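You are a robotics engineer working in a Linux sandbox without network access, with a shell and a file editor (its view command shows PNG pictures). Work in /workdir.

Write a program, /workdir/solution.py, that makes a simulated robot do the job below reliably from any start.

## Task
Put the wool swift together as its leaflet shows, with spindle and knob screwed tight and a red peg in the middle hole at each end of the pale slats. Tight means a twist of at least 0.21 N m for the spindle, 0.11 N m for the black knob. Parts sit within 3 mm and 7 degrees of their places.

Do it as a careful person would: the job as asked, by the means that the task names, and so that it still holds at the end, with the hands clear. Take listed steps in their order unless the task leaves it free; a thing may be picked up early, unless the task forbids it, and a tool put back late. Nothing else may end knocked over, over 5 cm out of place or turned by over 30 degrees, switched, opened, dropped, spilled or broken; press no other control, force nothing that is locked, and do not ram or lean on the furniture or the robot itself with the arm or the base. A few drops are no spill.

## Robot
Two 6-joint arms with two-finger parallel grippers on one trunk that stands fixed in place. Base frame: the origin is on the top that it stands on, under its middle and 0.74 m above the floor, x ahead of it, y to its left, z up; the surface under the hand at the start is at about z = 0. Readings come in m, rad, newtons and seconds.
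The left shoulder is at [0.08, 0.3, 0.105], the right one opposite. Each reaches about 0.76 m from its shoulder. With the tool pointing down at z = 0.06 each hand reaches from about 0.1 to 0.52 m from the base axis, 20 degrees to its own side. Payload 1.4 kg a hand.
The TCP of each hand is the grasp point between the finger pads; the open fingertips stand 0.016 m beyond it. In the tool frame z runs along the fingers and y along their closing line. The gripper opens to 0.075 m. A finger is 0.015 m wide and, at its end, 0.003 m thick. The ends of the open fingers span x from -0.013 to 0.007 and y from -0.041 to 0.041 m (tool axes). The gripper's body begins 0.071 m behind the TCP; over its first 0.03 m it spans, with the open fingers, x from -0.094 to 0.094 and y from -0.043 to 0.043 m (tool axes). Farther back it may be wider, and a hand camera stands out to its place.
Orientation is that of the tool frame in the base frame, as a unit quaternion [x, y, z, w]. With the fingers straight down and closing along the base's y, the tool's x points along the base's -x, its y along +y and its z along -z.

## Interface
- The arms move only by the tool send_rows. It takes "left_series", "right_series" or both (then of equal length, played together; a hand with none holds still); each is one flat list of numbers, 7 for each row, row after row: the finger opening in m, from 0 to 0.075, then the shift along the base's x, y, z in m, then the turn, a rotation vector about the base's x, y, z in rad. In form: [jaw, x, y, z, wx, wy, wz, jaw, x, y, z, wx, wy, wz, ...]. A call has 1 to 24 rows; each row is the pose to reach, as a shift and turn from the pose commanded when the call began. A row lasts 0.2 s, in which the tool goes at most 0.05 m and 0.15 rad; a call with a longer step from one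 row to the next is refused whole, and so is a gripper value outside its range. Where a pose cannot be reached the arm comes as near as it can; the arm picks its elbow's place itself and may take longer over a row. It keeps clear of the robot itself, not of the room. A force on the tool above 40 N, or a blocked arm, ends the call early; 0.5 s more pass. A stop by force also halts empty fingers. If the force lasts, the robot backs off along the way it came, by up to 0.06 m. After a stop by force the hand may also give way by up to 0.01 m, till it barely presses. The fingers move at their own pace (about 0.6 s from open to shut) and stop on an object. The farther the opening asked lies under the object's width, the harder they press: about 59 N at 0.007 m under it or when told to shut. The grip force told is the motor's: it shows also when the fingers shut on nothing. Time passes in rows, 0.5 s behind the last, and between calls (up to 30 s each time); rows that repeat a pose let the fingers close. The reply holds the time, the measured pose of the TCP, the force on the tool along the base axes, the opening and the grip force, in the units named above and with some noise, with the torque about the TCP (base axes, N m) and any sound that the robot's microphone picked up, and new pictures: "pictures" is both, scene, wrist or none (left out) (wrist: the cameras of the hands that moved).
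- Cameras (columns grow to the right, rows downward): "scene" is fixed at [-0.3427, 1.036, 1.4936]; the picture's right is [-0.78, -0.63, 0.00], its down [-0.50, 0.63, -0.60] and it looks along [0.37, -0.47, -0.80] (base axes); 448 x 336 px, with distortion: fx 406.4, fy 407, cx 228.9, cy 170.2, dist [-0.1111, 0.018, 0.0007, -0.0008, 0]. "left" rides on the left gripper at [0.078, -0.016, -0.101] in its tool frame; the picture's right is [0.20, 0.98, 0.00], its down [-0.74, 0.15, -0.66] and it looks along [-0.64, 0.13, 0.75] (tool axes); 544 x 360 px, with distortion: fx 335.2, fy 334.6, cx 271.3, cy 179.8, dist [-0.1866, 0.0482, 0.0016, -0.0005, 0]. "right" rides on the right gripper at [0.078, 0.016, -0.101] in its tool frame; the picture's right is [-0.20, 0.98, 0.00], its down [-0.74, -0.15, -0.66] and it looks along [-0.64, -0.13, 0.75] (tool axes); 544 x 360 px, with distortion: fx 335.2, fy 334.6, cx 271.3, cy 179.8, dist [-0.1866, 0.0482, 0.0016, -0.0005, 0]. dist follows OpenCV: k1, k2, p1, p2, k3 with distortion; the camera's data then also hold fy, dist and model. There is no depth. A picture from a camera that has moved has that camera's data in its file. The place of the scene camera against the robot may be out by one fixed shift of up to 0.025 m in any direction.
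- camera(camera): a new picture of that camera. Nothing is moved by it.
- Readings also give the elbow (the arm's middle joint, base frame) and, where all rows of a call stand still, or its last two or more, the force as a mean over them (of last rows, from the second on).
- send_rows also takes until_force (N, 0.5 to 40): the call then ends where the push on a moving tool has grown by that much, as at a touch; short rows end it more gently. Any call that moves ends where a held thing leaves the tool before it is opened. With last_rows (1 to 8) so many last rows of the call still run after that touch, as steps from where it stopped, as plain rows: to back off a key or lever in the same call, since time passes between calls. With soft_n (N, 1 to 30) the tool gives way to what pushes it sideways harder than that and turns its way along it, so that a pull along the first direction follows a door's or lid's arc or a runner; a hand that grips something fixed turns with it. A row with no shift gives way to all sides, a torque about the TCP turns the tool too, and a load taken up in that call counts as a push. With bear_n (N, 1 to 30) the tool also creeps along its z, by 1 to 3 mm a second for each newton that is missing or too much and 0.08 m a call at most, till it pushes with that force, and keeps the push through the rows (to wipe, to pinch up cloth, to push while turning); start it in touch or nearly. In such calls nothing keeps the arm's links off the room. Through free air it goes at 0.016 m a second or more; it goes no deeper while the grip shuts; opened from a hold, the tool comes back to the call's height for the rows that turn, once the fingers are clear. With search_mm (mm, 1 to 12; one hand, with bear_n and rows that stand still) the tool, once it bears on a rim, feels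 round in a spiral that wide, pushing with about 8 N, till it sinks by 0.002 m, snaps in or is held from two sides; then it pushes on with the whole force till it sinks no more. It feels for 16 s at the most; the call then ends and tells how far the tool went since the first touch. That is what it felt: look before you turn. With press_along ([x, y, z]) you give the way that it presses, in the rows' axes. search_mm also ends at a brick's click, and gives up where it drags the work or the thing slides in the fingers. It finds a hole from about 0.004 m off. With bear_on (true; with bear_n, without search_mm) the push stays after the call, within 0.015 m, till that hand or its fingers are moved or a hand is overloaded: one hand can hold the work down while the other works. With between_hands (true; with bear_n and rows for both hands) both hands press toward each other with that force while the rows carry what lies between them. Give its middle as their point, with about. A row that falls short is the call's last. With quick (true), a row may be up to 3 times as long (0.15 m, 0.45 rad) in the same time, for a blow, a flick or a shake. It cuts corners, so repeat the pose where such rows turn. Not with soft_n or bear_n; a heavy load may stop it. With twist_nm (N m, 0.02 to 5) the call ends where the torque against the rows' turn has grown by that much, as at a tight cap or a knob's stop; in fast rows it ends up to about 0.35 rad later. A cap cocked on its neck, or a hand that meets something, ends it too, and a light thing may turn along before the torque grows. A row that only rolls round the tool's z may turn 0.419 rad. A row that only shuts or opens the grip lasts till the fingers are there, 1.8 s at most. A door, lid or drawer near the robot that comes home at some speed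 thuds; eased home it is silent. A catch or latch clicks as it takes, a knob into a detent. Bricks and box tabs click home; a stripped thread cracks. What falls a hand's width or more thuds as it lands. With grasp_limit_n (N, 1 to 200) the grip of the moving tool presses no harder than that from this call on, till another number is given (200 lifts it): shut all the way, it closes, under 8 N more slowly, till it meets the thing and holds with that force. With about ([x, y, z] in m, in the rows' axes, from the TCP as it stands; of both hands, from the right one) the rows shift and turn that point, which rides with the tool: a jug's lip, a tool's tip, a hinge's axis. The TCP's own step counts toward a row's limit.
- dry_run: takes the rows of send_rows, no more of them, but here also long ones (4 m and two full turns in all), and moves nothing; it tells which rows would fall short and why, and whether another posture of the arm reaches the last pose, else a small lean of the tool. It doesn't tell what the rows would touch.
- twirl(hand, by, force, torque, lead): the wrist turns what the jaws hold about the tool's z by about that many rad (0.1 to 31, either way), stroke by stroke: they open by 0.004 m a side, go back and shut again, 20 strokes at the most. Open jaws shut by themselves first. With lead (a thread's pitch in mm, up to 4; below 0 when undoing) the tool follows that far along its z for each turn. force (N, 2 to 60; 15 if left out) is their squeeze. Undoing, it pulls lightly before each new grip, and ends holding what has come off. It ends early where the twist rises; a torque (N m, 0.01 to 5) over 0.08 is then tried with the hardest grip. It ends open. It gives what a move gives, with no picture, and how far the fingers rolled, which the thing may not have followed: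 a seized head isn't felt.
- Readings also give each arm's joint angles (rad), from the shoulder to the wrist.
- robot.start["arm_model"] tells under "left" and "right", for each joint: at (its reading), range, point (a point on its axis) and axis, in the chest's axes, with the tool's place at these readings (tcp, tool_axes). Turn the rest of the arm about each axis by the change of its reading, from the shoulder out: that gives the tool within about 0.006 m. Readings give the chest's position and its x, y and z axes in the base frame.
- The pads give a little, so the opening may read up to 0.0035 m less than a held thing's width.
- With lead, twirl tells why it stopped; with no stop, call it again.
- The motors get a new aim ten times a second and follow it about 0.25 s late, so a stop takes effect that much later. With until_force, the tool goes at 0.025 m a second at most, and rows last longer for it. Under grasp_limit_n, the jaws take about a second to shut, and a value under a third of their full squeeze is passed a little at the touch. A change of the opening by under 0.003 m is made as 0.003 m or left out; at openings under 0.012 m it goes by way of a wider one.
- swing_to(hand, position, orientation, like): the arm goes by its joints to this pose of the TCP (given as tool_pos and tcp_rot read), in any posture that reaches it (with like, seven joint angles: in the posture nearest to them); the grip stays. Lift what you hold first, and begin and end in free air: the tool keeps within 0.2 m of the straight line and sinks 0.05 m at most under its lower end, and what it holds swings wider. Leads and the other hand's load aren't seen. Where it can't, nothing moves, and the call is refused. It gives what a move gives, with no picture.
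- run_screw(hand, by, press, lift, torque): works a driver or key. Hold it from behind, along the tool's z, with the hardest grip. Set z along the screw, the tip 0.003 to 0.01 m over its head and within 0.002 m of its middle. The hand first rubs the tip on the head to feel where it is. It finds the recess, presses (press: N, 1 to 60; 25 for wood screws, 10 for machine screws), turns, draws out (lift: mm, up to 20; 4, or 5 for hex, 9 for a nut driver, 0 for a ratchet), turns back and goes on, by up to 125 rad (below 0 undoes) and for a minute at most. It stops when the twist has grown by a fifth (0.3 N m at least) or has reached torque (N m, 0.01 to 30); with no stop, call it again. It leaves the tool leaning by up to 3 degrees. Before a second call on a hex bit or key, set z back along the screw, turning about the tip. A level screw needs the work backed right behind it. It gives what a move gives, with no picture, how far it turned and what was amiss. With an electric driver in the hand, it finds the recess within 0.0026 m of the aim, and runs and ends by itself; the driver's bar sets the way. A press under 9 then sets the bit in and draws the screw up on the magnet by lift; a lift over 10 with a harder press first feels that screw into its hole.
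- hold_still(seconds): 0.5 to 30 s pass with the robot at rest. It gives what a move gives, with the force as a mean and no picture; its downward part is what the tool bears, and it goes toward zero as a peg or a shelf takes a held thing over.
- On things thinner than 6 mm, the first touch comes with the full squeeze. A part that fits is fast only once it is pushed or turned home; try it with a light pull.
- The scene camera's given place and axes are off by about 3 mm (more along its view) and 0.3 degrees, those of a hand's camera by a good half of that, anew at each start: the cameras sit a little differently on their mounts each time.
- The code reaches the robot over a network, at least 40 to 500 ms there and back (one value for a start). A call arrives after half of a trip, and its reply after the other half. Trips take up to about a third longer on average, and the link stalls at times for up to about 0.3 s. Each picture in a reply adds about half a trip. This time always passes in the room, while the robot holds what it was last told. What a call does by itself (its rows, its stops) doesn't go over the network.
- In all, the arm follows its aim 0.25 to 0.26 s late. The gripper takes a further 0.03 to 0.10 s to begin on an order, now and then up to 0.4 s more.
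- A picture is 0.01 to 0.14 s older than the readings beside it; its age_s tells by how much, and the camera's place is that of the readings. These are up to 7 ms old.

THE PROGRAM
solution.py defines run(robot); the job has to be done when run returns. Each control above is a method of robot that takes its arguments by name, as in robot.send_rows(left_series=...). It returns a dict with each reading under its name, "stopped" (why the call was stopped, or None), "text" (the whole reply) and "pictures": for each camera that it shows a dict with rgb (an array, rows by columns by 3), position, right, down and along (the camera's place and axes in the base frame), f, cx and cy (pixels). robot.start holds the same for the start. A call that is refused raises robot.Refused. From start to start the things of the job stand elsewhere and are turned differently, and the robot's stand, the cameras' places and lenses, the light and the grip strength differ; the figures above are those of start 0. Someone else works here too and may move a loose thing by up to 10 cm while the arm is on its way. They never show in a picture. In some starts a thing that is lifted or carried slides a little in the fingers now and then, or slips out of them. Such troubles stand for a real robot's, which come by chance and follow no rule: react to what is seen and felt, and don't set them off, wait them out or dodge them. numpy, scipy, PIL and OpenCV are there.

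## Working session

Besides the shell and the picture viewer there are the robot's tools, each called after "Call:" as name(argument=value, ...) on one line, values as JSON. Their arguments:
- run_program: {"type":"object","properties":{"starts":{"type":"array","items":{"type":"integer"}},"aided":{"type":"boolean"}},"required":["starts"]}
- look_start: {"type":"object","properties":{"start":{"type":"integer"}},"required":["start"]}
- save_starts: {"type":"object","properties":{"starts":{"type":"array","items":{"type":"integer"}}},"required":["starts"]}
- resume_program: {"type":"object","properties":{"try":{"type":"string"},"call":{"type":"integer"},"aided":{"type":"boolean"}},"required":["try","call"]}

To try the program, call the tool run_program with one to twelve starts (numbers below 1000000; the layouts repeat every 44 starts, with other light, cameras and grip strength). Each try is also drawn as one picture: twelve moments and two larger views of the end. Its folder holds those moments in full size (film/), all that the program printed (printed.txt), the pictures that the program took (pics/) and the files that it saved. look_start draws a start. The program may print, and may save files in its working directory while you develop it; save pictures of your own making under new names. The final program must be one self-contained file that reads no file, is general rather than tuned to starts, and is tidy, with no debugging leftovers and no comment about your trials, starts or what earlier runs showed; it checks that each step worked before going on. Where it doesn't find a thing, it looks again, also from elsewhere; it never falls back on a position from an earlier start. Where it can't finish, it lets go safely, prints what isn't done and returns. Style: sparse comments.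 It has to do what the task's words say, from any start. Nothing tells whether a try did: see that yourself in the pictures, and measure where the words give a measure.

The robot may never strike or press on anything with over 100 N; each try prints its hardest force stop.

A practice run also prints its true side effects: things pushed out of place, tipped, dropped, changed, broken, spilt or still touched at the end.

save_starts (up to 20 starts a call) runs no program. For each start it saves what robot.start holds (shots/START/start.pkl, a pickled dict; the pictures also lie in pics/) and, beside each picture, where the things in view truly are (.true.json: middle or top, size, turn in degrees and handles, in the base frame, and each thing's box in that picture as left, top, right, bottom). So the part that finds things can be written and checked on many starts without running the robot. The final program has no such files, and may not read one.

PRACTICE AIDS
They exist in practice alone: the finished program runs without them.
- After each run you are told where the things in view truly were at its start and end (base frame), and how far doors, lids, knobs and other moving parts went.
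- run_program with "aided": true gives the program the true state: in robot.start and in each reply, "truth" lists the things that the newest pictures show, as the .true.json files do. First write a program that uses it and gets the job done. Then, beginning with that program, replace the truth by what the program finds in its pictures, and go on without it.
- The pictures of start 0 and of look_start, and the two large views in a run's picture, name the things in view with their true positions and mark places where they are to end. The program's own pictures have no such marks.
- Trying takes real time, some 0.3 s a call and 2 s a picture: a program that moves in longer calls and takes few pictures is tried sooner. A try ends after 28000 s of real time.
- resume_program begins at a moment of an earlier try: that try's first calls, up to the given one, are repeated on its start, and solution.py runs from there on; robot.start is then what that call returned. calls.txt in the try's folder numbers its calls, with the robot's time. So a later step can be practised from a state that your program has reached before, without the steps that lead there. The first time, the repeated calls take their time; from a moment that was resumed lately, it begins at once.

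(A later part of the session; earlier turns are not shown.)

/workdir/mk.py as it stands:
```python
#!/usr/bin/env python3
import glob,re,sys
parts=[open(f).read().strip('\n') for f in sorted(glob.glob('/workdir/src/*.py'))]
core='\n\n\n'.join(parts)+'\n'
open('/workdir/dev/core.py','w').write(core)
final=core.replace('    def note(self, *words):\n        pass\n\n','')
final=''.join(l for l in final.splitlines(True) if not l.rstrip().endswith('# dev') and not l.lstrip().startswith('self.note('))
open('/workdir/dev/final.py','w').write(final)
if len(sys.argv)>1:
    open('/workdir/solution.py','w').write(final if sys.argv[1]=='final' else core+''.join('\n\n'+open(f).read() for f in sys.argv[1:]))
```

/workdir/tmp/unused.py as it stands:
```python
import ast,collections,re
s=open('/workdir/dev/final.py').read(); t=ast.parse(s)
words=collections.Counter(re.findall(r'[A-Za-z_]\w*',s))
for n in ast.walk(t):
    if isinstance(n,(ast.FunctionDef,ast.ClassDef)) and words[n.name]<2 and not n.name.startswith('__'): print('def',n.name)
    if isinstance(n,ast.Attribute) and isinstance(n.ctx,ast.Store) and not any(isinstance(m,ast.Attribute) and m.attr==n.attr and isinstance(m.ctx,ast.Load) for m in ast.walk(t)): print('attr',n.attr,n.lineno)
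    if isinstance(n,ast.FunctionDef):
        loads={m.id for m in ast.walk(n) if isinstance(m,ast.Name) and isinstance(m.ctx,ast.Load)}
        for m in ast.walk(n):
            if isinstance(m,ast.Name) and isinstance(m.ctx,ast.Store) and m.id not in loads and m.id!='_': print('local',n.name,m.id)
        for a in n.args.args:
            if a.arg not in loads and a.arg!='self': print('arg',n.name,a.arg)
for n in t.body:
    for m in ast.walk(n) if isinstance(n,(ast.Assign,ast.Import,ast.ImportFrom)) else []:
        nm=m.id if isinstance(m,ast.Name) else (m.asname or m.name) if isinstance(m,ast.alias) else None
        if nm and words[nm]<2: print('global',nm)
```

```bash
cd /workdir; grep -vE "settle|align|watch" runs/039_start101/dbg.txt | grep -vE "^ *[0-9]+ +[0-9]+ v[0-9]+ [lr] $" | cut -c1-190 | sed 's/np.float64//g' | head -50; grep -B1 -E " rake " runs/039_start101/dbg.txt | grep " v[0-9]" | cut -c1-30
```

```text
 29   923 v1 l bas:194,0.86,0.9,15
 29   923 v3 r cro:278,0.66,0.8,0 Mspi:50,0.80,1.0,1
 29   923 v5 l bas:177,0.71,0.9,4
 29   923 v51 l Mlow:220,0.91,1.0,1
 29   923 v53 r low:199,0.70,0.9,0
 29   923 v75 r low:199,0.68,0.9,0 Mspi:99,0.76,0.9,1
 29   923 v77 r cro:288,0.66,0.8,0 Mspi:50,0.80,1.0,1
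 29   923 v81 l Mlow:220,0.91,1.0,1
 29   923 DONE survey
 29   923 bas[223,42,0] low[379,422,0] upp[410,537,0] spi[43,-199,16] kno[217,-335,0] dis[386,-56,0] dis[499,-163,0] peg[339,-232,10] peg[319,-176,10] peg[393,-214,10] peg[373,-157,10] blo[3
 29   923 CHECKPOINT 29 29
 34   957 search spindle True [  41.69 -197.99   16.  ] [-1. -0.  0.] [(2.1)]
 39   976 v86 l !spi:93,0.80,0.9,0
 39   976 search spindle True [  42.32 -197.64   16.  ] [-1.  0. -0.] [(3.2)]
 39   976 v87 l !spi:83,0.78,0.9,0
 39   976 takings [(inf), (inf)] inf
 45  1004 v88 r !spi:65,0.69,0.5,0
 47  1006 v89 r !spi:59,0.57,0.6,2
 48  1008 rake spindle right [0. 0. 0.] [ 0.04 -0.89 -0.64] [60.62 35.    0.  ]
 56  1031 search spindle True [  87.3  -188.14   16.  ] [-1. -0.  0.] [(1.3)]
 61  1050 v91 l !spi:95,0.70,1.0,1
 61  1050 search spindle True [  87.31 -188.12   16.  ] [-1. -0.  0.] [(1.7)]
 61  1050 v92 l !spi:97,0.72,1.0,1
 61  1050 bas[223,43,0] low[380,422,0] upp[411,537,0] spi[87,-188,16] kno[216,-335,0] dis[386,-56,0] dis[499,-163,0] peg[339,-232,10] peg[319,-176,10] peg[392,-214,10] peg[373,-157,10] blo[3
 69  1071 v94 r kno:65,0.69,0.8,0
 70  1073 rake knob right [0.31 0.33 0.  ] [1.37 0.08 0.04] [-35.   -60.62   0.  ]
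 77  1095 search knob True [ 176.03 -376.31    0.  ] [0. 0. 1.] [(2.9)]
 81  1116 v96 r !kno:55,0.82,0.9,0
 81  1116 search knob True [ 176.02 -376.3     0.  ] [0. 0. 1.] [(4.0), (3.8)]
 81  1116 v97 r !kno:55,0.82,0.9,0
 81  1116 bas[223,43,0] low[380,422,0] upp[411,537,0] spi[87,-188,16] kno[176,-376,0] dis[387,-62,0] dis[499,-163,0] peg[339,-232,10] peg[319,-176,10] peg[393,-213,10] peg[373,-157,10] blo[3
 87  1132 rake disc right [-0.65  6.   -0.  ] [-1.45  6.56 -0.3 ] [ 0. 70.  0.]
 95  1154 v100 l !spi:108,0.78,0.8,2
 95  1154 search disc True [374.25   2.29   0.  ] [ 0. -0.  1.] [(3.3)]
 97  1164 search disc True [374.25   2.29   0.  ] [ 0. -0.  1.] [(5.6)]
 97  1164 bas[223,43,0] low[379,422,0] upp[410,537,0] spi[87,-188,16] kno[176,-376,0] dis[375,3,0] dis[499,-163,0] peg[339,-232,10] peg[319,-176,10] peg[393,-214,10] peg[373,-157,10] blo[328
 97  1164 fetch spindle 8.0115 6.7869
 97  1164 hold left [ 6.73  0.   62.32] -1.0 0.016
 99  1178 v103 l !spi:96,0.79,0.8,0
101  1181 v104 l !spi:60,0.77,0.6,0
103  1184 grip 0.0087 0.01
116  1213 v107 l !dis:111,0.78,0.2,0
117  1218 real 429 cpu 85
 47  1006 v89 r !spi:59,0.57,0
 69  1071 v94 r kno:65,0.69,0.
 86  1130 v99 r 
```

```bash
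cd /workdir; f(){ echo == $1; grep -vE "align|  turned|tighten" runs/037_start$1/dbg.txt | awk -v a=$2 -v b=$3 '$1>=a && $1<=b' | grep -vE "^ *[0-9]+ +[0-9]+ v[0-9]+ [lr] $" | cut -c1-125 | head -$4; }; f 78 286 312 24; f 58 56 142 200 | grep -E "entry|seen|TROUBLE|wiggle" | head -40 | cut -c1-90; f 50 30 46 14
```

```text
== 78
290   564 v150 r !Mdis:108,0.96,0.8,19
292   566 v151 r !dis:107,0.93,0.8,18
293   568 settle [-3.01 -2.28 -0.07]
294   569 settle [1.59 0.79 1.6 ]
296   572 grip 0.0 0.04
296   572 TROUBLE the fingers missed the disc
300   577 fetch disc 5.9443 6.2206
300   577 hold right [-4.67  0.   17.85] 0.4 0.06
302   580 v152 r !Mdis:82,0.99,0.9,19
304   582 v153 r !dis:104,0.22,0.2,2
304   582 followed disc [ 537.8  -256.24    0.  ]
304   582 TROUBLE the disc is not where it was
306   585 fetch disc 3.378 inf
306   585 hold right [-2.38  0.   18.06] 0.2 0.06
311   592 settle [ 0.6  -3.08  0.61]
312   594 settle [ 1.41 -4.24  1.37]
 63   135 entry [-4.56 -0.57  9.84] [-2.   0.9  3.1]
 65   141 wiggle [1.64 1.16 9.77] [-2.3  4.9  0.7]
 67   148 wiggle [0.78 0.21 9.83] [-2.   5.6  0.1]
 69   149 seen left [ 0.41 -0.91  9.7 ] [0.39 0.23 0.51]
 72   152 seen left [ 0.24 -0.11 13.55] [0.46 0.28 0.6 ]
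 78   162 seen left [ 0.35 -1.17 13.46] [0.37 0.28 0.5 ]
 80   164 seen left [ 0.38 -0.96 13.17] [0.33 0.26 0.46]
 84   170 seen left [ 0.39 -1.26 12.9 ] [0.31 0.23 0.43]
 86   174 entry [ 0.11  0.28 10.15] [-2.3  3.   2.8]
 88   180 wiggle [-0.47 -0.01 10.05] [-1.4  2.1  0.7]
 90   187 wiggle [-0.2  -0.23  9.97] [-2.4  2.4  0.6]
 92   188 seen left [ 0.37 -1.3  10.35] [0.4  0.24 0.52]
 97   204 seen right [-3.83  0.19 13.7 ] [0.3  0.97 0.49]
 98   204 seen left [-4.23  0.27 13.55] [0.19 0.32 0.23]
102   211 seen right [-0.98 -0.65 13.29] [0.22 0.61 0.26]
103   211 seen left [-0.03 -0.7  13.59] [0.15 0.15 0.17]
106   216 seen right [-0.43 -0.58 13.5 ] [0.21 0.49 0.2 ]
107   216 seen left [ 0.01 -0.67 13.6 ] [0.14 0.14 0.15]
111   222 seen right [-0.83 -0.53 13.65] [0.2  0.48 0.2 ]
112   222 seen left [-0.03 -0.7  13.76] [0.13 0.14 0.15]
115   228 entry [ 0.22 -0.93  9.62] [-1.6  3.5  1.4]
117   235 wiggle [-0.28  0.32  9.8 ] [-2.6  4.6  0. ]
119   241 wiggle [-0.08  0.9   9.54] [-3.4  5.4 -0.9]
121   243 seen right [-1.58 -0.23  9.92] [0.28 0.66 0.28]
122   243 seen left [-1.9  -0.4   9.84] [0.18 0.35 0.18]
125   246 seen right [-1.3   0.21 10.61] [0.31 0.79 0.37]
126   246 seen left [-0.01  0.12 11.  ] [0.19 0.17 0.19]
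132   258 entry [-0.02 -0.06  9.74] [-0.3  0.   3.9]
134   264 wiggle [-0.39  0.09 10.15] [-1.7  4.8 -0.3]
136   271 wiggle [-0.13 -0.   10.36] [-1.5  4.2 -1.1]
138   272 seen right [-1.98 -0.42 10.26] [0.31 0.71 0.31]
139   272 seen left [-0.   -0.77 10.77] [0.19 0.16 0.18]
140   274 TROUBLE the cross slat does not go into its place
== 50
 30    79 grip 0.0333 0.034
 34    84 v88 l !dis:75,0.70,0.2,0
 40    93 v89 l !bas:164,0.83,1.0,2
 40    93 TROUBLE the base slat is not where it was put
 42    97 watch left 1.1243 [ 0.61 -0.25 -0.76] 0.3425
 43    97 search base slat True [235.43  36.58   0.  ] [0. 0. 1.] [np.float64(4.4), np.float64(2.9)]
 44   105 watch left 1.1035 [ 0.52  0.55 -0.65] 0.2207
 45   105 search base slat True [235.43  36.58   0.  ] [0. 0. 1.] [np.float64(8.8), np.float64(4.7)]
 45   105 site [247.5 -12.5] 67.5
 45   105 fetch base slat 0.319 inf
 45   105 hold right [30.91  0.   19.29] 0.2 0.054
```

```bash
cd /workdir; cp -r src bak/src12; ./mk.py final; cp solution.py bak/final12.py; awk 'length>120' solution.py; python3 tmp/unused.py; grep -n "note\|trace\|verdicts\|# dev\|open(" solution.py; wc -l solution.py; cd tmp; timeout 200 python3 mock.py 6
```

```text
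2734 solution.py
6 ok 35s rows 2740 pics 130 ['9strokes', '13strokes', 'noview peg@r[174, 131]']
```

Call:
run_program(starts=[94,98,105,126,106,103,107,108,155,112])

```text
start 94: the program ran to its end; ended at 1067 s after 593 calls; force stops 0; side effects: none; picture: runs/040_start94/film.png
truly, at the start (base frame, m): threaded base slat middle [0.319, 0.079, 0.009], turned 2.0 degrees; dark cross slat middle [0.277, 0.219, 0.009], turned -178.0 degrees; pale swift slat middle [0.45, 0.323, 0.009], turned 177.0 degrees; pale swift slat middle [0.399, 0.424, 0.009], turned -169.0 degrees; red peg middle [0.399, -0.295, 0.065], turned 117.0 degrees; red peg middle [0.45, -0.269, 0.065], turned 117.0 degrees; red peg middle [0.426, -0.348, 0.065], turned 117.0 degrees; red peg middle [0.477, -0.322, 0.065], turned 117.0 degrees; bearing disc middle [0.402, -0.136, 0.005], turned -50.0 degrees; bearing disc middle [0.297, -0.1, 0.005], turned 80.0 degrees; spindle middle [0.325, -0.374, 0.016], turned 117.0 degrees; black knob middle [0.246, -0.247, 0.014], turned 40.0 degrees; peg block middle [0.412, -0.322, 0.013], turned -63.0 degrees; orange cotton reel middle [0.378, -0.52, 0.023], turned 90.0 degrees; yellow cotton reel middle [0.288, -0.525, 0.023], turned 90.0 degrees; green cotton reel middle [0.368, -0.595, 0.023], turned 90.0 degrees
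truly, at the end (base frame, m): threaded base slat middle [0.236, 0.02, 0.009], turned -106.0 degrees; dark cross slat middle [0.236, 0.02, 0.009], turned 165.0 degrees; pale swift slat middle [0.236, 0.02, 0.062], turned 118.0 degrees; pale swift slat middle [0.236, 0.02, 0.062], turned -153.0 degrees; red peg middle [0.179, 0.129, 0.11], turned -47.0 degrees; red peg middle [0.292, -0.089, 0.11], turned 155.0 degrees; red peg middle [0.345, 0.075, 0.11], turned -151.0 degrees; red peg middle [0.126, -0.034, 0.11], turned -178.0 degrees; bearing disc middle [0.236, 0.02, 0.075], turned 7.0 degrees; black knob middle [0.236, 0.02, 0.095], turned 99.0 degrees; red cotton reel middle [0.278, -0.6, 0.023], turned 90.0 degrees; yellow cotton reel middle [0.288, -0.525, 0.023], turned 90.0 degrees; blue cotton reel middle [0.283, -0.675, 0.023], turned 90.0 degrees; green cotton reel middle [0.368, -0.595, 0.023], turned 90.0 degrees; orange cotton reel middle [0.378, -0.52, 0.023], turned 90.0 degrees; purple cotton reel middle [0.373, -0.67, 0.023], turned 90.0 degrees
Done: base slat.
Done: cross slat.
Done: spindle.
Done: disc.
Done: lower pale slat.
Done: upper pale slat.
Done: disc.
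Trying again: the knob is not where it was.
Done: knob.
Done: peg.
Done: peg.
Done: peg.
Done: peg.
The wool swift is put together.

start 98: the program ran to its end; ended at 988 s after 556 calls; force stops 0; side effects: none; picture: runs/040_start98/film.png
truly, at the start (base frame, m): threaded base slat middle [0.323, 0.192, 0.009], turned -7.0 degrees; dark cross slat middle [0.484, 0.351, 0.009], turned 177.0 degrees; pale swift slat middle [0.353, 0.436, 0.009], turned -178.0 degrees; pale swift slat middle [0.405, 0.534, 0.009], turned 169.0 degrees; red peg middle [0.382, -0.156, 0.065], turned 80.0 degrees; red peg middle [0.438, -0.165, 0.065], turned 80.0 degrees; red peg middle [0.371, -0.215, 0.065], turned 80.0 degrees; red peg middle [0.428, -0.224, 0.065], turned 80.0 degrees; bearing disc middle [0.275, -0.047, 0.005], turned 56.0 degrees; bearing disc middle [0.531, -0.267, 0.005], turned -176.0 degrees; spindle middle [0.277, -0.179, 0.016], turned 79.0 degrees; black knob middle [0.25, -0.232, 0.014], turned 142.0 degrees; peg block middle [0.376, -0.185, 0.013], turned -100.0 degrees; orange cotton reel middle [0.378, -0.42, 0.023], turned 90.0 degrees; yellow cotton reel middle [0.288, -0.425, 0.023], turned 90.0 degrees; green cotton reel middle [0.368, -0.495, 0.023], turned 90.0 degrees
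truly, at the end (base frame, m): threaded base slat middle [0.249, 0.061, 0.009], turned -133.0 degrees; dark cross slat middle [0.248, 0.061, 0.009], turned 137.0 degrees; pale swift slat middle [0.249, 0.061, 0.062], turned 90.0 degrees; pale swift slat middle [0.249, 0.061, 0.062], turned 179.0 degrees; red peg middle [0.249, 0.183, 0.11], turned 89.0 degrees; red peg middle [0.128, 0.062, 0.111], turned 108.0 degrees; red peg middle [0.372, 0.06, 0.109], turned 145.0 degrees; red peg middle [0.25, -0.061, 0.11], turned -10.0 degrees; bearing disc middle [0.249, 0.061, 0.048], turned 72.0 degrees; bearing disc middle [0.249, 0.061, 0.075], turned -120.0 degrees; spindle middle [0.249, 0.061, 0.047], turned -95.0 degrees; black knob middle [0.249, 0.061, 0.095], turned -168.0 degrees; blue cotton reel middle [0.283, -0.575, 0.023], turned 90.0 degrees; red cotton reel middle [0.278, -0.5, 0.023], turned 90.0 degrees; yellow cotton reel middle [0.288, -0.425, 0.023], turned 90.0 degrees; purple cotton reel middle [0.373, -0.57, 0.023], turned 90.0 degrees
Done: base slat.
Done: cross slat.
Done: spindle.
Done: disc.
Done: lower pale slat.
Done: upper pale slat.
Done: disc.
Done: knob.
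Done: peg.
Done: peg.
Done: peg.
Done: peg.
The wool swift is put together.

start 105: the program ran to its end; ended at 1363 s after 627 calls; force stops 0; side effects: none; picture: runs/040_start105/film.png
truly, at the start (base frame, m): threaded base slat middle [0.306, -0.017, 0.009], turned -132.0 degrees; dark cross slat middle [0.333, 0.184, 0.009], turned 177.0 degrees; pale swift slat middle [0.379, 0.267, 0.009], turned -178.0 degrees; pale swift slat middle [0.354, 0.388, 0.009], turned -179.0 degrees; red peg middle [0.339, -0.333, 0.065], turned 78.0 degrees; red peg middle [0.395, -0.345, 0.065], turned 78.0 degrees; red peg middle [0.326, -0.392, 0.065], turned 78.0 degrees; red peg middle [0.382, -0.404, 0.065], turned 78.0 degrees; bearing disc middle [0.399, -0.248, 0.005], turned -17.0 degrees; bearing disc middle [0.295, -0.222, 0.005], turned -121.0 degrees; spindle middle [0.224, -0.324, 0.016], turned 136.0 degrees; black knob middle [0.019, -0.455, 0.014], turned -36.0 degrees; peg block middle [0.332, -0.362, 0.013], turned -102.0 degrees; wool swift leaflet middle [0.576, -0.073, 0.133], turned -87.0 degrees; orange cotton reel middle [0.328, -0.57, 0.023], turned 90.0 degrees; red tape gun middle [0.297, 0.694, 0.029], turned 10.0 degrees
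truly, at the end (base frame, m): threaded base slat middle [0.263, -0.074, 0.009], turned -150.0 degrees; dark cross slat middle [0.263, -0.074, 0.009], turned 121.0 degrees; pale swift slat middle [0.263, -0.074, 0.062], turned 73.0 degrees; pale swift slat middle [0.264, -0.074, 0.062], turned 163.0 degrees; red peg middle [0.298, 0.043, 0.11], turned -77.0 degrees; red peg middle [0.147, -0.038, 0.111], turned 141.0 degrees; red peg middle [0.38, -0.109, 0.109], turned 129.0 degrees; red peg middle [0.229, -0.191, 0.11], turned 3.0 degrees; bearing disc middle [0.263, -0.074, 0.075], turned 19.0 degrees; spindle middle [0.263, -0.074, 0.047], turned -101.0 degrees; black knob middle [0.263, -0.074, 0.095], turned 109.0 degrees; yellow cotton reel middle [0.238, -0.575, 0.023], turned 90.0 degrees; red cotton reel middle [0.228, -0.65, 0.023], turned 90.0 degrees; blue cotton reel middle [0.233, -0.725, 0.023], turned 90.0 degrees; red tape gun middle [0.297, 0.694, 0.029], turned 10.0 degrees; orange cotton reel middle [0.328, -0.57, 0.023], turned 90.0 degrees
truly, parts that move: brown carton back bottom flap turns from 90 (shut) to 0 (open) degrees: 0 at the start, 0 to 0 on the way, 0 at the end
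Done: base slat.
Done: cross slat.
Done: spindle.
Done: disc.
Done: lower pale slat.
Done: upper pale slat.
Done: disc.
Trying again: the knob is not where it was.
Done: knob.
Done: peg.
Done: peg.
Done: peg.
Done: peg.
The wool swift is put together.

start 126: the program ran to its end; ended at 1056 s after 572 calls; force stops 0; side effects: none; picture: runs/040_start126/film.png
truly, at the start (base frame, m): threaded base slat middle [0.385, 0.146, 0.009], turned -133.0 degrees; dark cross slat middle [0.335, 0.308, 0.009], turned -178.0 degrees; pale swift slat middle [0.375, 0.424, 0.009], turned 179.0 degrees; pale swift slat middle [0.481, 0.486, 0.009], turned 179.0 degrees; red peg middle [0.315, -0.13, 0.065], turned 88.0 degrees; red peg middle [0.372, -0.132, 0.065], turned 88.0 degrees; red peg middle [0.313, -0.19, 0.065], turned 88.0 degrees; red peg middle [0.37, -0.192, 0.065], turned 88.0 degrees; bearing disc middle [0.418, -0.011, 0.005], turned 57.0 degrees; bearing disc middle [0.481, -0.139, 0.005], turned -122.0 degrees; spindle middle [0.228, -0.119, 0.055], turned 68.0 degrees; black knob middle [0.377, -0.323, 0.014], turned -119.0 degrees; orange cotton reel middle [0.378, -0.42, 0.023], turned 90.0 degrees; peg block middle [0.313, -0.16, 0.013], turned -92.0 degrees; yellow cotton reel middle [0.288, -0.425, 0.023], turned 90.0 degrees; green cotton reel middle [0.368, -0.495, 0.023], turned 90.0 degrees
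truly, at the end (base frame, m): threaded base slat middle [0.21, 0.057, 0.009], turned 116.0 degrees; dark cross slat middle [0.21, 0.058, 0.009], turned 26.0 degrees; pale swift slat middle [0.21, 0.057, 0.062], turned 159.0 degrees; pale swift slat middle [0.21, 0.057, 0.062], turned 69.0 degrees; red peg middle [0.325, 0.014, 0.11], turned 129.0 degrees; red peg middle [0.254, 0.17, 0.11], turned -126.0 degrees; red peg middle [0.096, 0.1, 0.11], turned -72.0 degrees; red peg middle [0.166, -0.057, 0.11], turned -85.0 degrees; bearing disc middle [0.21, 0.057, 0.048], turned 81.0 degrees; bearing disc middle [0.21, 0.057, 0.075], turned -112.0 degrees; spindle middle [0.21, 0.057, 0.047], turned 55.0 degrees; black knob middle [0.21, 0.057, 0.095], turned -61.0 degrees; blue cotton reel middle [0.283, -0.575, 0.023], turned 90.0 degrees; red cotton reel middle [0.278, -0.5, 0.023], turned 90.0 degrees; yellow cotton reel middle [0.288, -0.425, 0.023], turned 90.0 degrees; purple cotton reel middle [0.373, -0.57, 0.023], turned 90.0 degrees
Done: base slat.
Done: cross slat.
Done: spindle.
Done: disc.
Done: lower pale slat.
Done: upper pale slat.
Done: disc.
Done: knob.
Done: peg.
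Done: peg.
Done: peg.
Done: peg.
The wool swift is put together.

start 106: the program ran to its end; ended at 1060 s after 614 calls; force stops 0; side effects: none; picture: runs/040_start106/film.png
truly, at the start (base frame, m): threaded base slat middle [0.347, 0.214, 0.009], turned 83.0 degrees; dark cross slat middle [0.302, 0.41, 0.009], turned -180.0 degrees; pale swift slat middle [0.426, 0.473, 0.009], turned 177.0 degrees; pale swift slat middle [0.438, 0.536, 0.009], turned -179.0 degrees; red peg middle [0.304, -0.081, 0.065], turned 96.0 degrees; red peg middle [0.36, -0.075, 0.065], turned 96.0 degrees; red peg middle [0.31, -0.141, 0.065], turned 96.0 degrees; red peg middle [0.367, -0.135, 0.065], turned 96.0 degrees; bearing disc middle [0.202, 0.103, 0.005], turned 102.0 degrees; bearing disc middle [0.425, 0.02, 0.005], turned 57.0 degrees; spindle middle [0.188, -0.051, 0.016], turned 163.0 degrees; orange cotton reel middle [0.328, -0.37, 0.023], turned 90.0 degrees; turned column middle [0.413, -0.47, 0.04], turned 90.0 degrees; green cotton reel middle [0.318, -0.445, 0.023], turned 90.0 degrees; yellow cotton reel middle [0.238, -0.375, 0.023], turned 90.0 degrees; peg block middle [0.306, -0.111, 0.013], turned -84.0 degrees
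truly, at the end (base frame, m): threaded base slat middle [0.301, 0.131, 0.009], turned 145.0 degrees; dark cross slat middle [0.301, 0.131, 0.009], turned 57.0 degrees; pale swift slat middle [0.3, 0.131, 0.062], turned -168.0 degrees; pale swift slat middle [0.3, 0.131, 0.062], turned 101.0 degrees; red peg middle [0.419, 0.156, 0.11], turned 130.0 degrees; red peg middle [0.181, 0.107, 0.11], turned 127.0 degrees; red peg middle [0.278, 0.251, 0.11], turned 170.0 degrees; red peg middle [0.322, 0.011, 0.11], turned -18.0 degrees; bearing disc middle [0.3, 0.131, 0.048], turned 99.0 degrees; bearing disc middle [0.301, 0.131, 0.075], turned 81.0 degrees; spindle middle [0.301, 0.131, 0.047], turned 56.0 degrees; black knob middle [0.301, 0.131, 0.095], turned 70.0 degrees; blue cotton reel middle [0.233, -0.525, 0.023], turned 90.0 degrees; red cotton reel middle [0.228, -0.45, 0.023], turned 90.0 degrees; purple cotton reel middle [0.323, -0.52, 0.023], turned 90.0 degrees; green cotton reel middle [0.318, -0.445, 0.023], turned 90.0 degrees
Done: base slat.
Done: cross slat.
Done: spindle.
Done: disc.
Done: lower pale slat.
Done: upper pale slat.
Done: disc.
Trying again: a pose was out of reach.
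Done: knob.
Done: peg.
Done: peg.
Done: peg.
Done: peg.
The wool swift is put together.

start 103: the program ran to its end; ended at 1162 s after 598 calls; force stops 0; side effects: none; picture: runs/040_start103/film.png
truly, at the start (base frame, m): threaded base slat middle [0.35, -0.054, 0.009], turned 93.0 degrees; dark cross slat middle [0.423, 0.135, 0.009], turned -176.0 degrees; pale swift slat middle [0.303, 0.216, 0.009], turned 175.0 degrees; pale swift slat middle [0.462, 0.333, 0.009], turned -173.0 degrees; red peg middle [0.338, -0.283, 0.065], turned 111.0 degrees; red peg middle [0.391, -0.262, 0.065], turned 111.0 degrees; red peg middle [0.36, -0.339, 0.065], turned 119.0 degrees; red peg middle [0.413, -0.318, 0.065], turned 111.0 degrees; bearing disc middle [0.191, -0.254, 0.005], turned -24.0 degrees; bearing disc middle [0.234, -0.12, 0.005], turned -64.0 degrees; spindle middle [0.234, -0.282, 0.016], turned -153.0 degrees; black knob middle [0.397, -0.549, 0.014], turned 3.0 degrees; yellow cotton reel middle [0.288, -0.625, 0.023], turned 90.0 degrees; red cotton reel middle [0.278, -0.7, 0.023], turned 90.0 degrees; peg block middle [0.348, -0.311, 0.013], turned -69.0 degrees; green cotton reel middle [0.368, -0.695, 0.023], turned 90.0 degrees
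truly, at the end (base frame, m): threaded base slat middle [0.229, 0.043, 0.009], turned 110.0 degrees; dark cross slat middle [0.229, 0.043, 0.009], turned -159.0 degrees; pale swift slat middle [0.229, 0.043, 0.062], turned 152.0 degrees; pale swift slat middle [0.229, 0.044, 0.062], turned 62.0 degrees; red peg middle [0.287, 0.151, 0.109], turned -178.0 degrees; red peg middle [0.121, 0.099, 0.11], turned -156.0 degrees; red peg middle [0.337, -0.013, 0.11], turned 150.0 degrees; red peg middle [0.17, -0.064, 0.111], turned -44.0 degrees; bearing disc middle [0.229, 0.043, 0.075], turned 72.0 degrees; black knob middle [0.229, 0.043, 0.095], turned 114.0 degrees; yellow cotton reel middle [0.288, -0.625, 0.023], turned 90.0 degrees; red cotton reel middle [0.278, -0.7, 0.023], turned 90.0 degrees; orange cotton reel middle [0.378, -0.62, 0.023], turned 90.0 degrees; blue cotton reel middle [0.283, -0.775, 0.023], turned 90.0 degrees; green cotton reel middle [0.368, -0.695, 0.023], turned 90.0 degrees; purple cotton reel middle [0.373, -0.77, 0.023], turned 90.0 degrees
truly, parts that move: brown carton right bottom flap turns from 90 (shut) to 0 (open) degrees: -0 at the start, -0 to -0 on the way, -0 at the end; brown carton back bottom flap turns from 90 (shut) to 0 (open) degrees: 0 at the start, 0 to 0 on the way, 0 at the end
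Done: base slat.
Done: cross slat.
Done: spindle.
Done: disc.
Done: lower pale slat.
Done: upper pale slat.
Done: disc.
Trying again: the knob is not where it was.
Done: knob.
Done: peg.
Trying again: there is no free way for the right arm.
Done: peg.
Done: peg.
Done: peg.
The wool swift is put together.

start 107: the program ran to its end; ended at 1012 s after 585 calls; force stops 0; side effects: none; picture: runs/040_start107/film.png
truly, at the start (base frame, m): threaded base slat middle [0.288, 0.13, 0.009], turned 3.0 degrees; dark cross slat middle [0.262, 0.289, 0.009], turned -175.0 degrees; pale swift slat middle [0.34, 0.462, 0.009], turned -178.0 degrees; pale swift slat middle [0.403, 0.574, 0.009], turned 164.0 degrees; red peg middle [0.349, -0.081, 0.065], turned 102.0 degrees; red peg middle [0.405, -0.069, 0.065], turned 102.0 degrees; red peg middle [0.362, -0.14, 0.065], turned 102.0 degrees; red peg middle [0.418, -0.128, 0.065], turned 102.0 degrees; bearing disc middle [0.342, 0.023, 0.005], turned -22.0 degrees; bearing disc middle [0.436, -0.233, 0.005], turned 175.0 degrees; spindle middle [0.22, -0.094, 0.016], turned 131.0 degrees; black knob middle [0.126, -0.105, 0.014], turned 121.0 degrees; orange cotton reel middle [0.378, -0.37, 0.023], turned 90.0 degrees; yellow cotton reel middle [0.288, -0.375, 0.023], turned 90.0 degrees; green cotton reel middle [0.368, -0.445, 0.023], turned 90.0 degrees; turned column middle [0.463, -0.47, 0.04], turned 90.0 degrees
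truly, at the end (base frame, m): threaded base slat middle [0.224, 0.091, 0.009], turned 29.0 degrees; dark cross slat middle [0.224, 0.091, 0.009], turned 120.0 degrees; pale swift slat middle [0.225, 0.092, 0.062], turned 72.0 degrees; pale swift slat middle [0.225, 0.092, 0.062], turned 162.0 degrees; red peg middle [0.261, 0.208, 0.11], turned 23.0 degrees; red peg middle [0.109, 0.129, 0.11], turned 132.0 degrees; red peg middle [0.341, 0.055, 0.11], turned 120.0 degrees; red peg middle [0.188, -0.024, 0.11], turned 147.0 degrees; bearing disc middle [0.224, 0.091, 0.075], turned -131.0 degrees; black knob middle [0.224, 0.091, 0.095], turned 140.0 degrees; blue cotton reel middle [0.283, -0.525, 0.023], turned 90.0 degrees; red cotton reel middle [0.278, -0.45, 0.023], turned 90.0 degrees; purple cotton reel middle [0.373, -0.52, 0.023], turned 90.0 degrees; yellow cotton reel middle [0.288, -0.375, 0.023], turned 90.0 degrees; green cotton reel middle [0.368, -0.445, 0.023], turned 90.0 degrees; reel stand base middle [0.378, -0.69, 0.09], turned -90.0 degrees
Done: base slat.
Done: cross slat.
Done: spindle.
Done: disc.
Trying again: the lower pale slat is not where it was.
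Done: lower pale slat.
Done: upper pale slat.
Done: disc.
Done: knob.
Done: peg.
Done: peg.
Done: peg.
Done: peg.
The wool swift is put together.

start 108: the program ran to its end; ended at 1391 s after 799 calls; force stops 0; side effects: none; picture: runs/040_start108/film.png
truly, at the start (base frame, m): threaded base slat middle [0.334, -0.007, 0.009], turned -142.0 degrees; dark cross slat middle [0.322, 0.138, 0.009], turned -176.0 degrees; pale swift slat middle [0.369, 0.217, 0.009], turned 175.0 degrees; pale swift slat middle [0.318, 0.315, 0.009], turned -177.0 degrees; red peg middle [0.38, -0.349, 0.065], turned 89.0 degrees; red peg middle [0.437, -0.35, 0.065], turned 89.0 degrees; red peg middle [0.379, -0.409, 0.065], turned 89.0 degrees; red peg middle [0.435, -0.41, 0.065], turned 89.0 degrees; bearing disc middle [0.544, -0.445, 0.005], turned 116.0 degrees; bearing disc middle [0.398, -0.242, 0.005], turned -30.0 degrees; spindle middle [0.262, -0.387, 0.016], turned 33.0 degrees; black knob middle [0.233, -0.513, 0.014], turned 34.0 degrees; peg block middle [0.378, -0.378, 0.013], turned -91.0 degrees; wool swift leaflet middle [0.625, -0.131, 0.133], turned -90.0 degrees; orange cotton reel middle [0.378, -0.62, 0.023], turned 90.0 degrees; yellow cotton reel middle [0.288, -0.625, 0.023], turned 90.0 degrees
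truly, at the end (base frame, m): threaded base slat middle [0.24, 0.032, 0.009], turned -169.0 degrees; dark cross slat middle [0.239, 0.032, 0.009], turned 102.0 degrees; pale swift slat middle [0.239, 0.033, 0.062], turned 55.0 degrees; pale swift slat middle [0.239, 0.033, 0.062], turned 145.0 degrees; red peg middle [0.338, -0.037, 0.111], turned -88.0 degrees; red peg middle [0.139, 0.104, 0.109], turned 178.0 degrees; red peg middle [0.309, 0.132, 0.11], turned 146.0 degrees; red peg middle [0.17, -0.067, 0.11], turned 140.0 degrees; bearing disc middle [0.239, 0.032, 0.075], turned 23.0 degrees; spindle middle [0.24, 0.032, 0.047], turned -69.0 degrees; black knob middle [0.24, 0.032, 0.095], turned 139.0 degrees; yellow cotton reel middle [0.288, -0.625, 0.023], turned 90.0 degrees; red cotton reel middle [0.278, -0.7, 0.023], turned 90.0 degrees; red tape gun middle [0.347, 0.644, 0.029], turned 10.0 degrees; orange cotton reel middle [0.378, -0.62, 0.023], turned 90.0 degrees; blue cotton reel middle [0.283, -0.775, 0.023], turned 90.0 degrees
truly, parts that move: brown carton back bottom flap turns from 90 (shut) to 0 (open) degrees: 0 at the start, 0 to 0 on the way, 0 at the end; brown carton right bottom flap turns from 90 (shut) to 0 (open) degrees: -0 at the start, -0 to -0 on the way, -0 at the end
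Done: base slat.
Done: cross slat.
Done: spindle.
Done: disc.
Done: lower pale slat.
Done: upper pale slat.
Done: disc.
Done: knob.
Done: peg.
Done: peg.
Done: peg.
Done: peg.
The wool swift is put together.

start 155: the simulator could not run this start; take another

start 112: the program ran to its end; ended at 1105 s after 575 calls; force stops 0; side effects: none; picture: runs/040_start112/film.png
truly, at the start (base frame, m): threaded base slat middle [0.364, 0.112, 0.009], turned -72.0 degrees; dark cross slat middle [0.316, 0.287, 0.009], turned 178.0 degrees; pale swift slat middle [0.288, 0.357, 0.009], turned -180.0 degrees; pale swift slat middle [0.458, 0.414, 0.009], turned 178.0 degrees; red peg middle [0.418, -0.21, 0.065], turned 91.0 degrees; red peg middle [0.475, -0.209, 0.065], turned 91.0 degrees; red peg middle [0.418, -0.274, 0.066], turned 93.0 degrees; red peg middle [0.476, -0.269, 0.065], turned 91.0 degrees; bearing disc middle [0.126, 0.079, 0.005], turned 94.0 degrees; bearing disc middle [0.255, 0.005, 0.005], turned 68.0 degrees; spindle middle [0.251, -0.244, 0.016], turned 0.0 degrees; black knob middle [0.163, -0.445, 0.014], turned -70.0 degrees; peg block middle [0.417, -0.24, 0.013], turned -89.0 degrees; orange cotton reel middle [0.328, -0.47, 0.023], turned 90.0 degrees; yellow cotton reel middle [0.238, -0.475, 0.023], turned 90.0 degrees; green cotton reel middle [0.318, -0.545, 0.023], turned 90.0 degrees
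truly, at the end (base frame, m): threaded base slat middle [0.298, 0.113, 0.009], turned 27.0 degrees; dark cross slat middle [0.298, 0.113, 0.009], turned 119.0 degrees; pale swift slat middle [0.297, 0.113, 0.062], turned 72.0 degrees; pale swift slat middle [0.297, 0.113, 0.062], turned 161.0 degrees; red peg middle [0.335, 0.228, 0.11], turned 143.0 degrees; red peg middle [0.259, -0.003, 0.11], turned 140.0 degrees; red peg middle [0.413, 0.074, 0.11], turned 125.0 degrees; red peg middle [0.182, 0.152, 0.11], turned 130.0 degrees; bearing disc middle [0.297, 0.113, 0.075], turned 112.0 degrees; black knob middle [0.298, 0.113, 0.095], turned 74.0 degrees; red cotton reel middle [0.228, -0.55, 0.023], turned 90.0 degrees; blue cotton reel middle [0.233, -0.625, 0.023], turned 90.0 degrees; yellow cotton reel middle [0.238, -0.475, 0.023], turned 90.0 degrees; green cotton reel middle [0.318, -0.545, 0.023], turned 90.0 degrees; purple cotton reel middle [0.323, -0.62, 0.023], turned 90.0 degrees; turned column middle [0.413, -0.57, 0.04], turned 90.0 degrees
Done: base slat.
Done: cross slat.
Done: spindle.
Done: disc.
Done: lower pale slat.
Done: upper pale slat.
Done: disc.
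Done: knob.
Done: peg.
Done: peg.
Done: peg.
Done: peg.
The wool swift is put together.
```

```bash
cd /workdir; python3 - <<'E'
import cv2,glob,numpy as np
ims=[]
for d in sorted(glob.glob('runs/040_*')):
    f=sorted(glob.glob(d+'/film/*.png'))
    if not f: continue
    im=cv2.resize(cv2.imread(f[-1]),(448,336)); cv2.putText(im,d.split('start')[1],(5,20),0,0.7,(0,255,255),2); ims.append(im)
ims=ims[:9]
cv2.imwrite('tmp/a.png',np.vstack([np.hstack(ims[i:i+3]) for i in (0,3,6)]))
# end geometry, from the reported true places: centre, slat headings, pegs
E={94:((236,20),(-106,165,118,-153),[(179,129),(292,-89),(345,75),(126,-34)]),
98:((249,61),(-133,137,90,179),[(249,183),(128,62),(372,60),(250,-61)]),
105:((263,-74),(-150,121,73,163),[(298,43),(147,-38),(380,-109),(229,-191)]),
126:((210,57),(116,26,159,69),[(325,14),(254,170),(96,100),(166,-57)]),
106:((300.5,131),(145,57,-168,101),[(419,156),(181,107),(278,251),(322,11)]),
103:((229,43),(110,-159,152,62),[(287,151),(121,99),(337,-13),(170,-64)]),
107:((224.5,91.5),(29,120,72,162),[(261,208),(109,129),(341,55),(188,-24)]),
108:((239.5,32.5),(-169,102,55,145),[(338,-37),(139,104),(309,132),(170,-67)]),
112:((297.5,113),(27,119,72,161),[(335,228),(259,-3),(413,74),(182,152)])}
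w=lambda a:(a+45)%90-45
for s,(c,h,P) in E.items(): print(s,'deg off',w(h[1]-h[0]),w(h[2]-h[0]-45),w(h[3]-h[0]-45),'peg radius-122',[round(float(np.hypot(p[0]-c[0],p[1]-c[1]))-122,1) for p in P])
E
cmp solution.py bak/final12.py && echo same
```

```text
94 deg off 1 -1 -2 peg radius-122 [1.0, 0.5, 0.1, 0.5]
98 deg off 0 -2 -3 peg radius-122 [0.0, -1.0, 1.0, 0.0]
105 deg off 1 -2 -2 peg radius-122 [0.1, -0.5, 0.1, -0.2]
126 deg off 0 -2 -2 peg radius-122 [0.8, -0.7, -0.2, 0.2]
106 deg off 2 2 1 peg radius-122 [-0.9, -0.1, 0.1, -0.1]
103 deg off 1 -3 -3 peg radius-122 [0.6, -0.3, -0.3, 0.2]
107 deg off 1 -2 -2 peg radius-122 [0.1, -0.6, 0.1, -0.9]
108 deg off 1 -1 -1 peg radius-122 [-1.4, 1.3, -0.6, -0.6]
112 deg off 2 0 -1 peg radius-122 [-1.0, 0.2, -0.1, -0.1]
same
```

View /workdir/tmp/a.png

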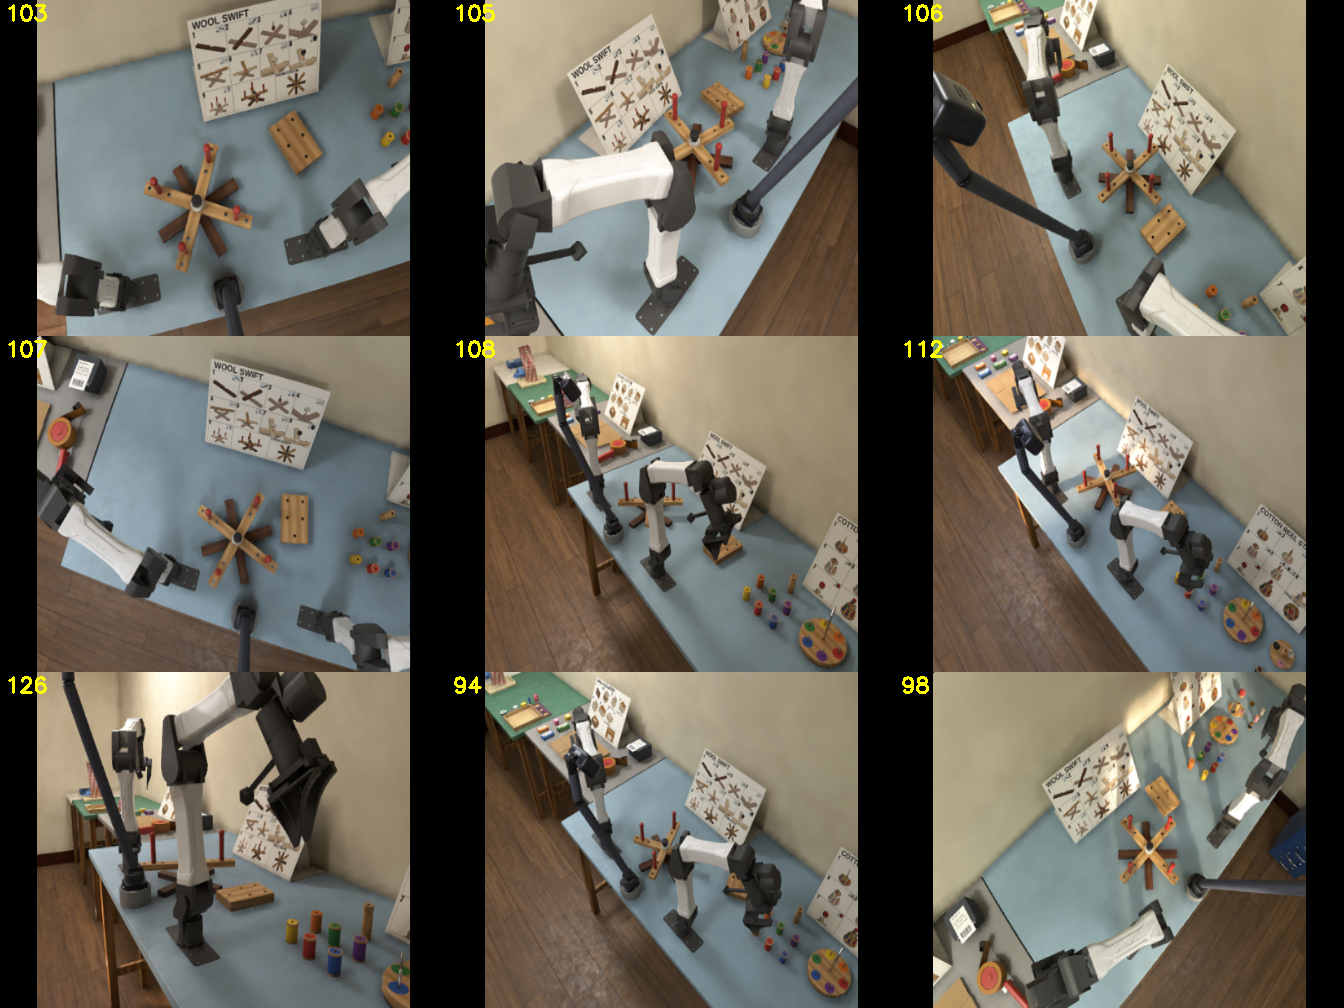

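```bash
cd /workdir && cmp solution.py bak/final12.py && echo same && wc -l solution.py && ps aux --sort=-%mem | head -5 && free -m && ls
```

```text
same
2734 solution.py
USER       PID %CPU %MEM    VSZ   RSS TTY      STAT START   TIME COMMAND
root         1  0.7  0.3  67776 15376 ?        S<Ll Dec25   9:49 /process_api --firecracker-init --addr 0.0.0.0:2024 --max-ws-buffer-size 32768 --block-local-connections --log-vsock-port 5002 --control-vsock-port 5001 --listen-vsock-port 2024 --tcp-readiness-only --auth-required
agent    10501  0.0  0.1   7112  4228 ?        R    01:52   0:00 ps aux --sort=-%mem
agent      447  0.0  0.0   6092  3616 ?        Ss   Dec25   0:01 bash /dev/fd/3
               total        used        free      shared  buff/cache   available
Mem:            3984         430        3382          13         449        3554
Swap:              0           0           0
__pycache__
bak
dbg
dev
mk.py
pics
runs
shots
solution.py
src
start0
tmp
vw
```

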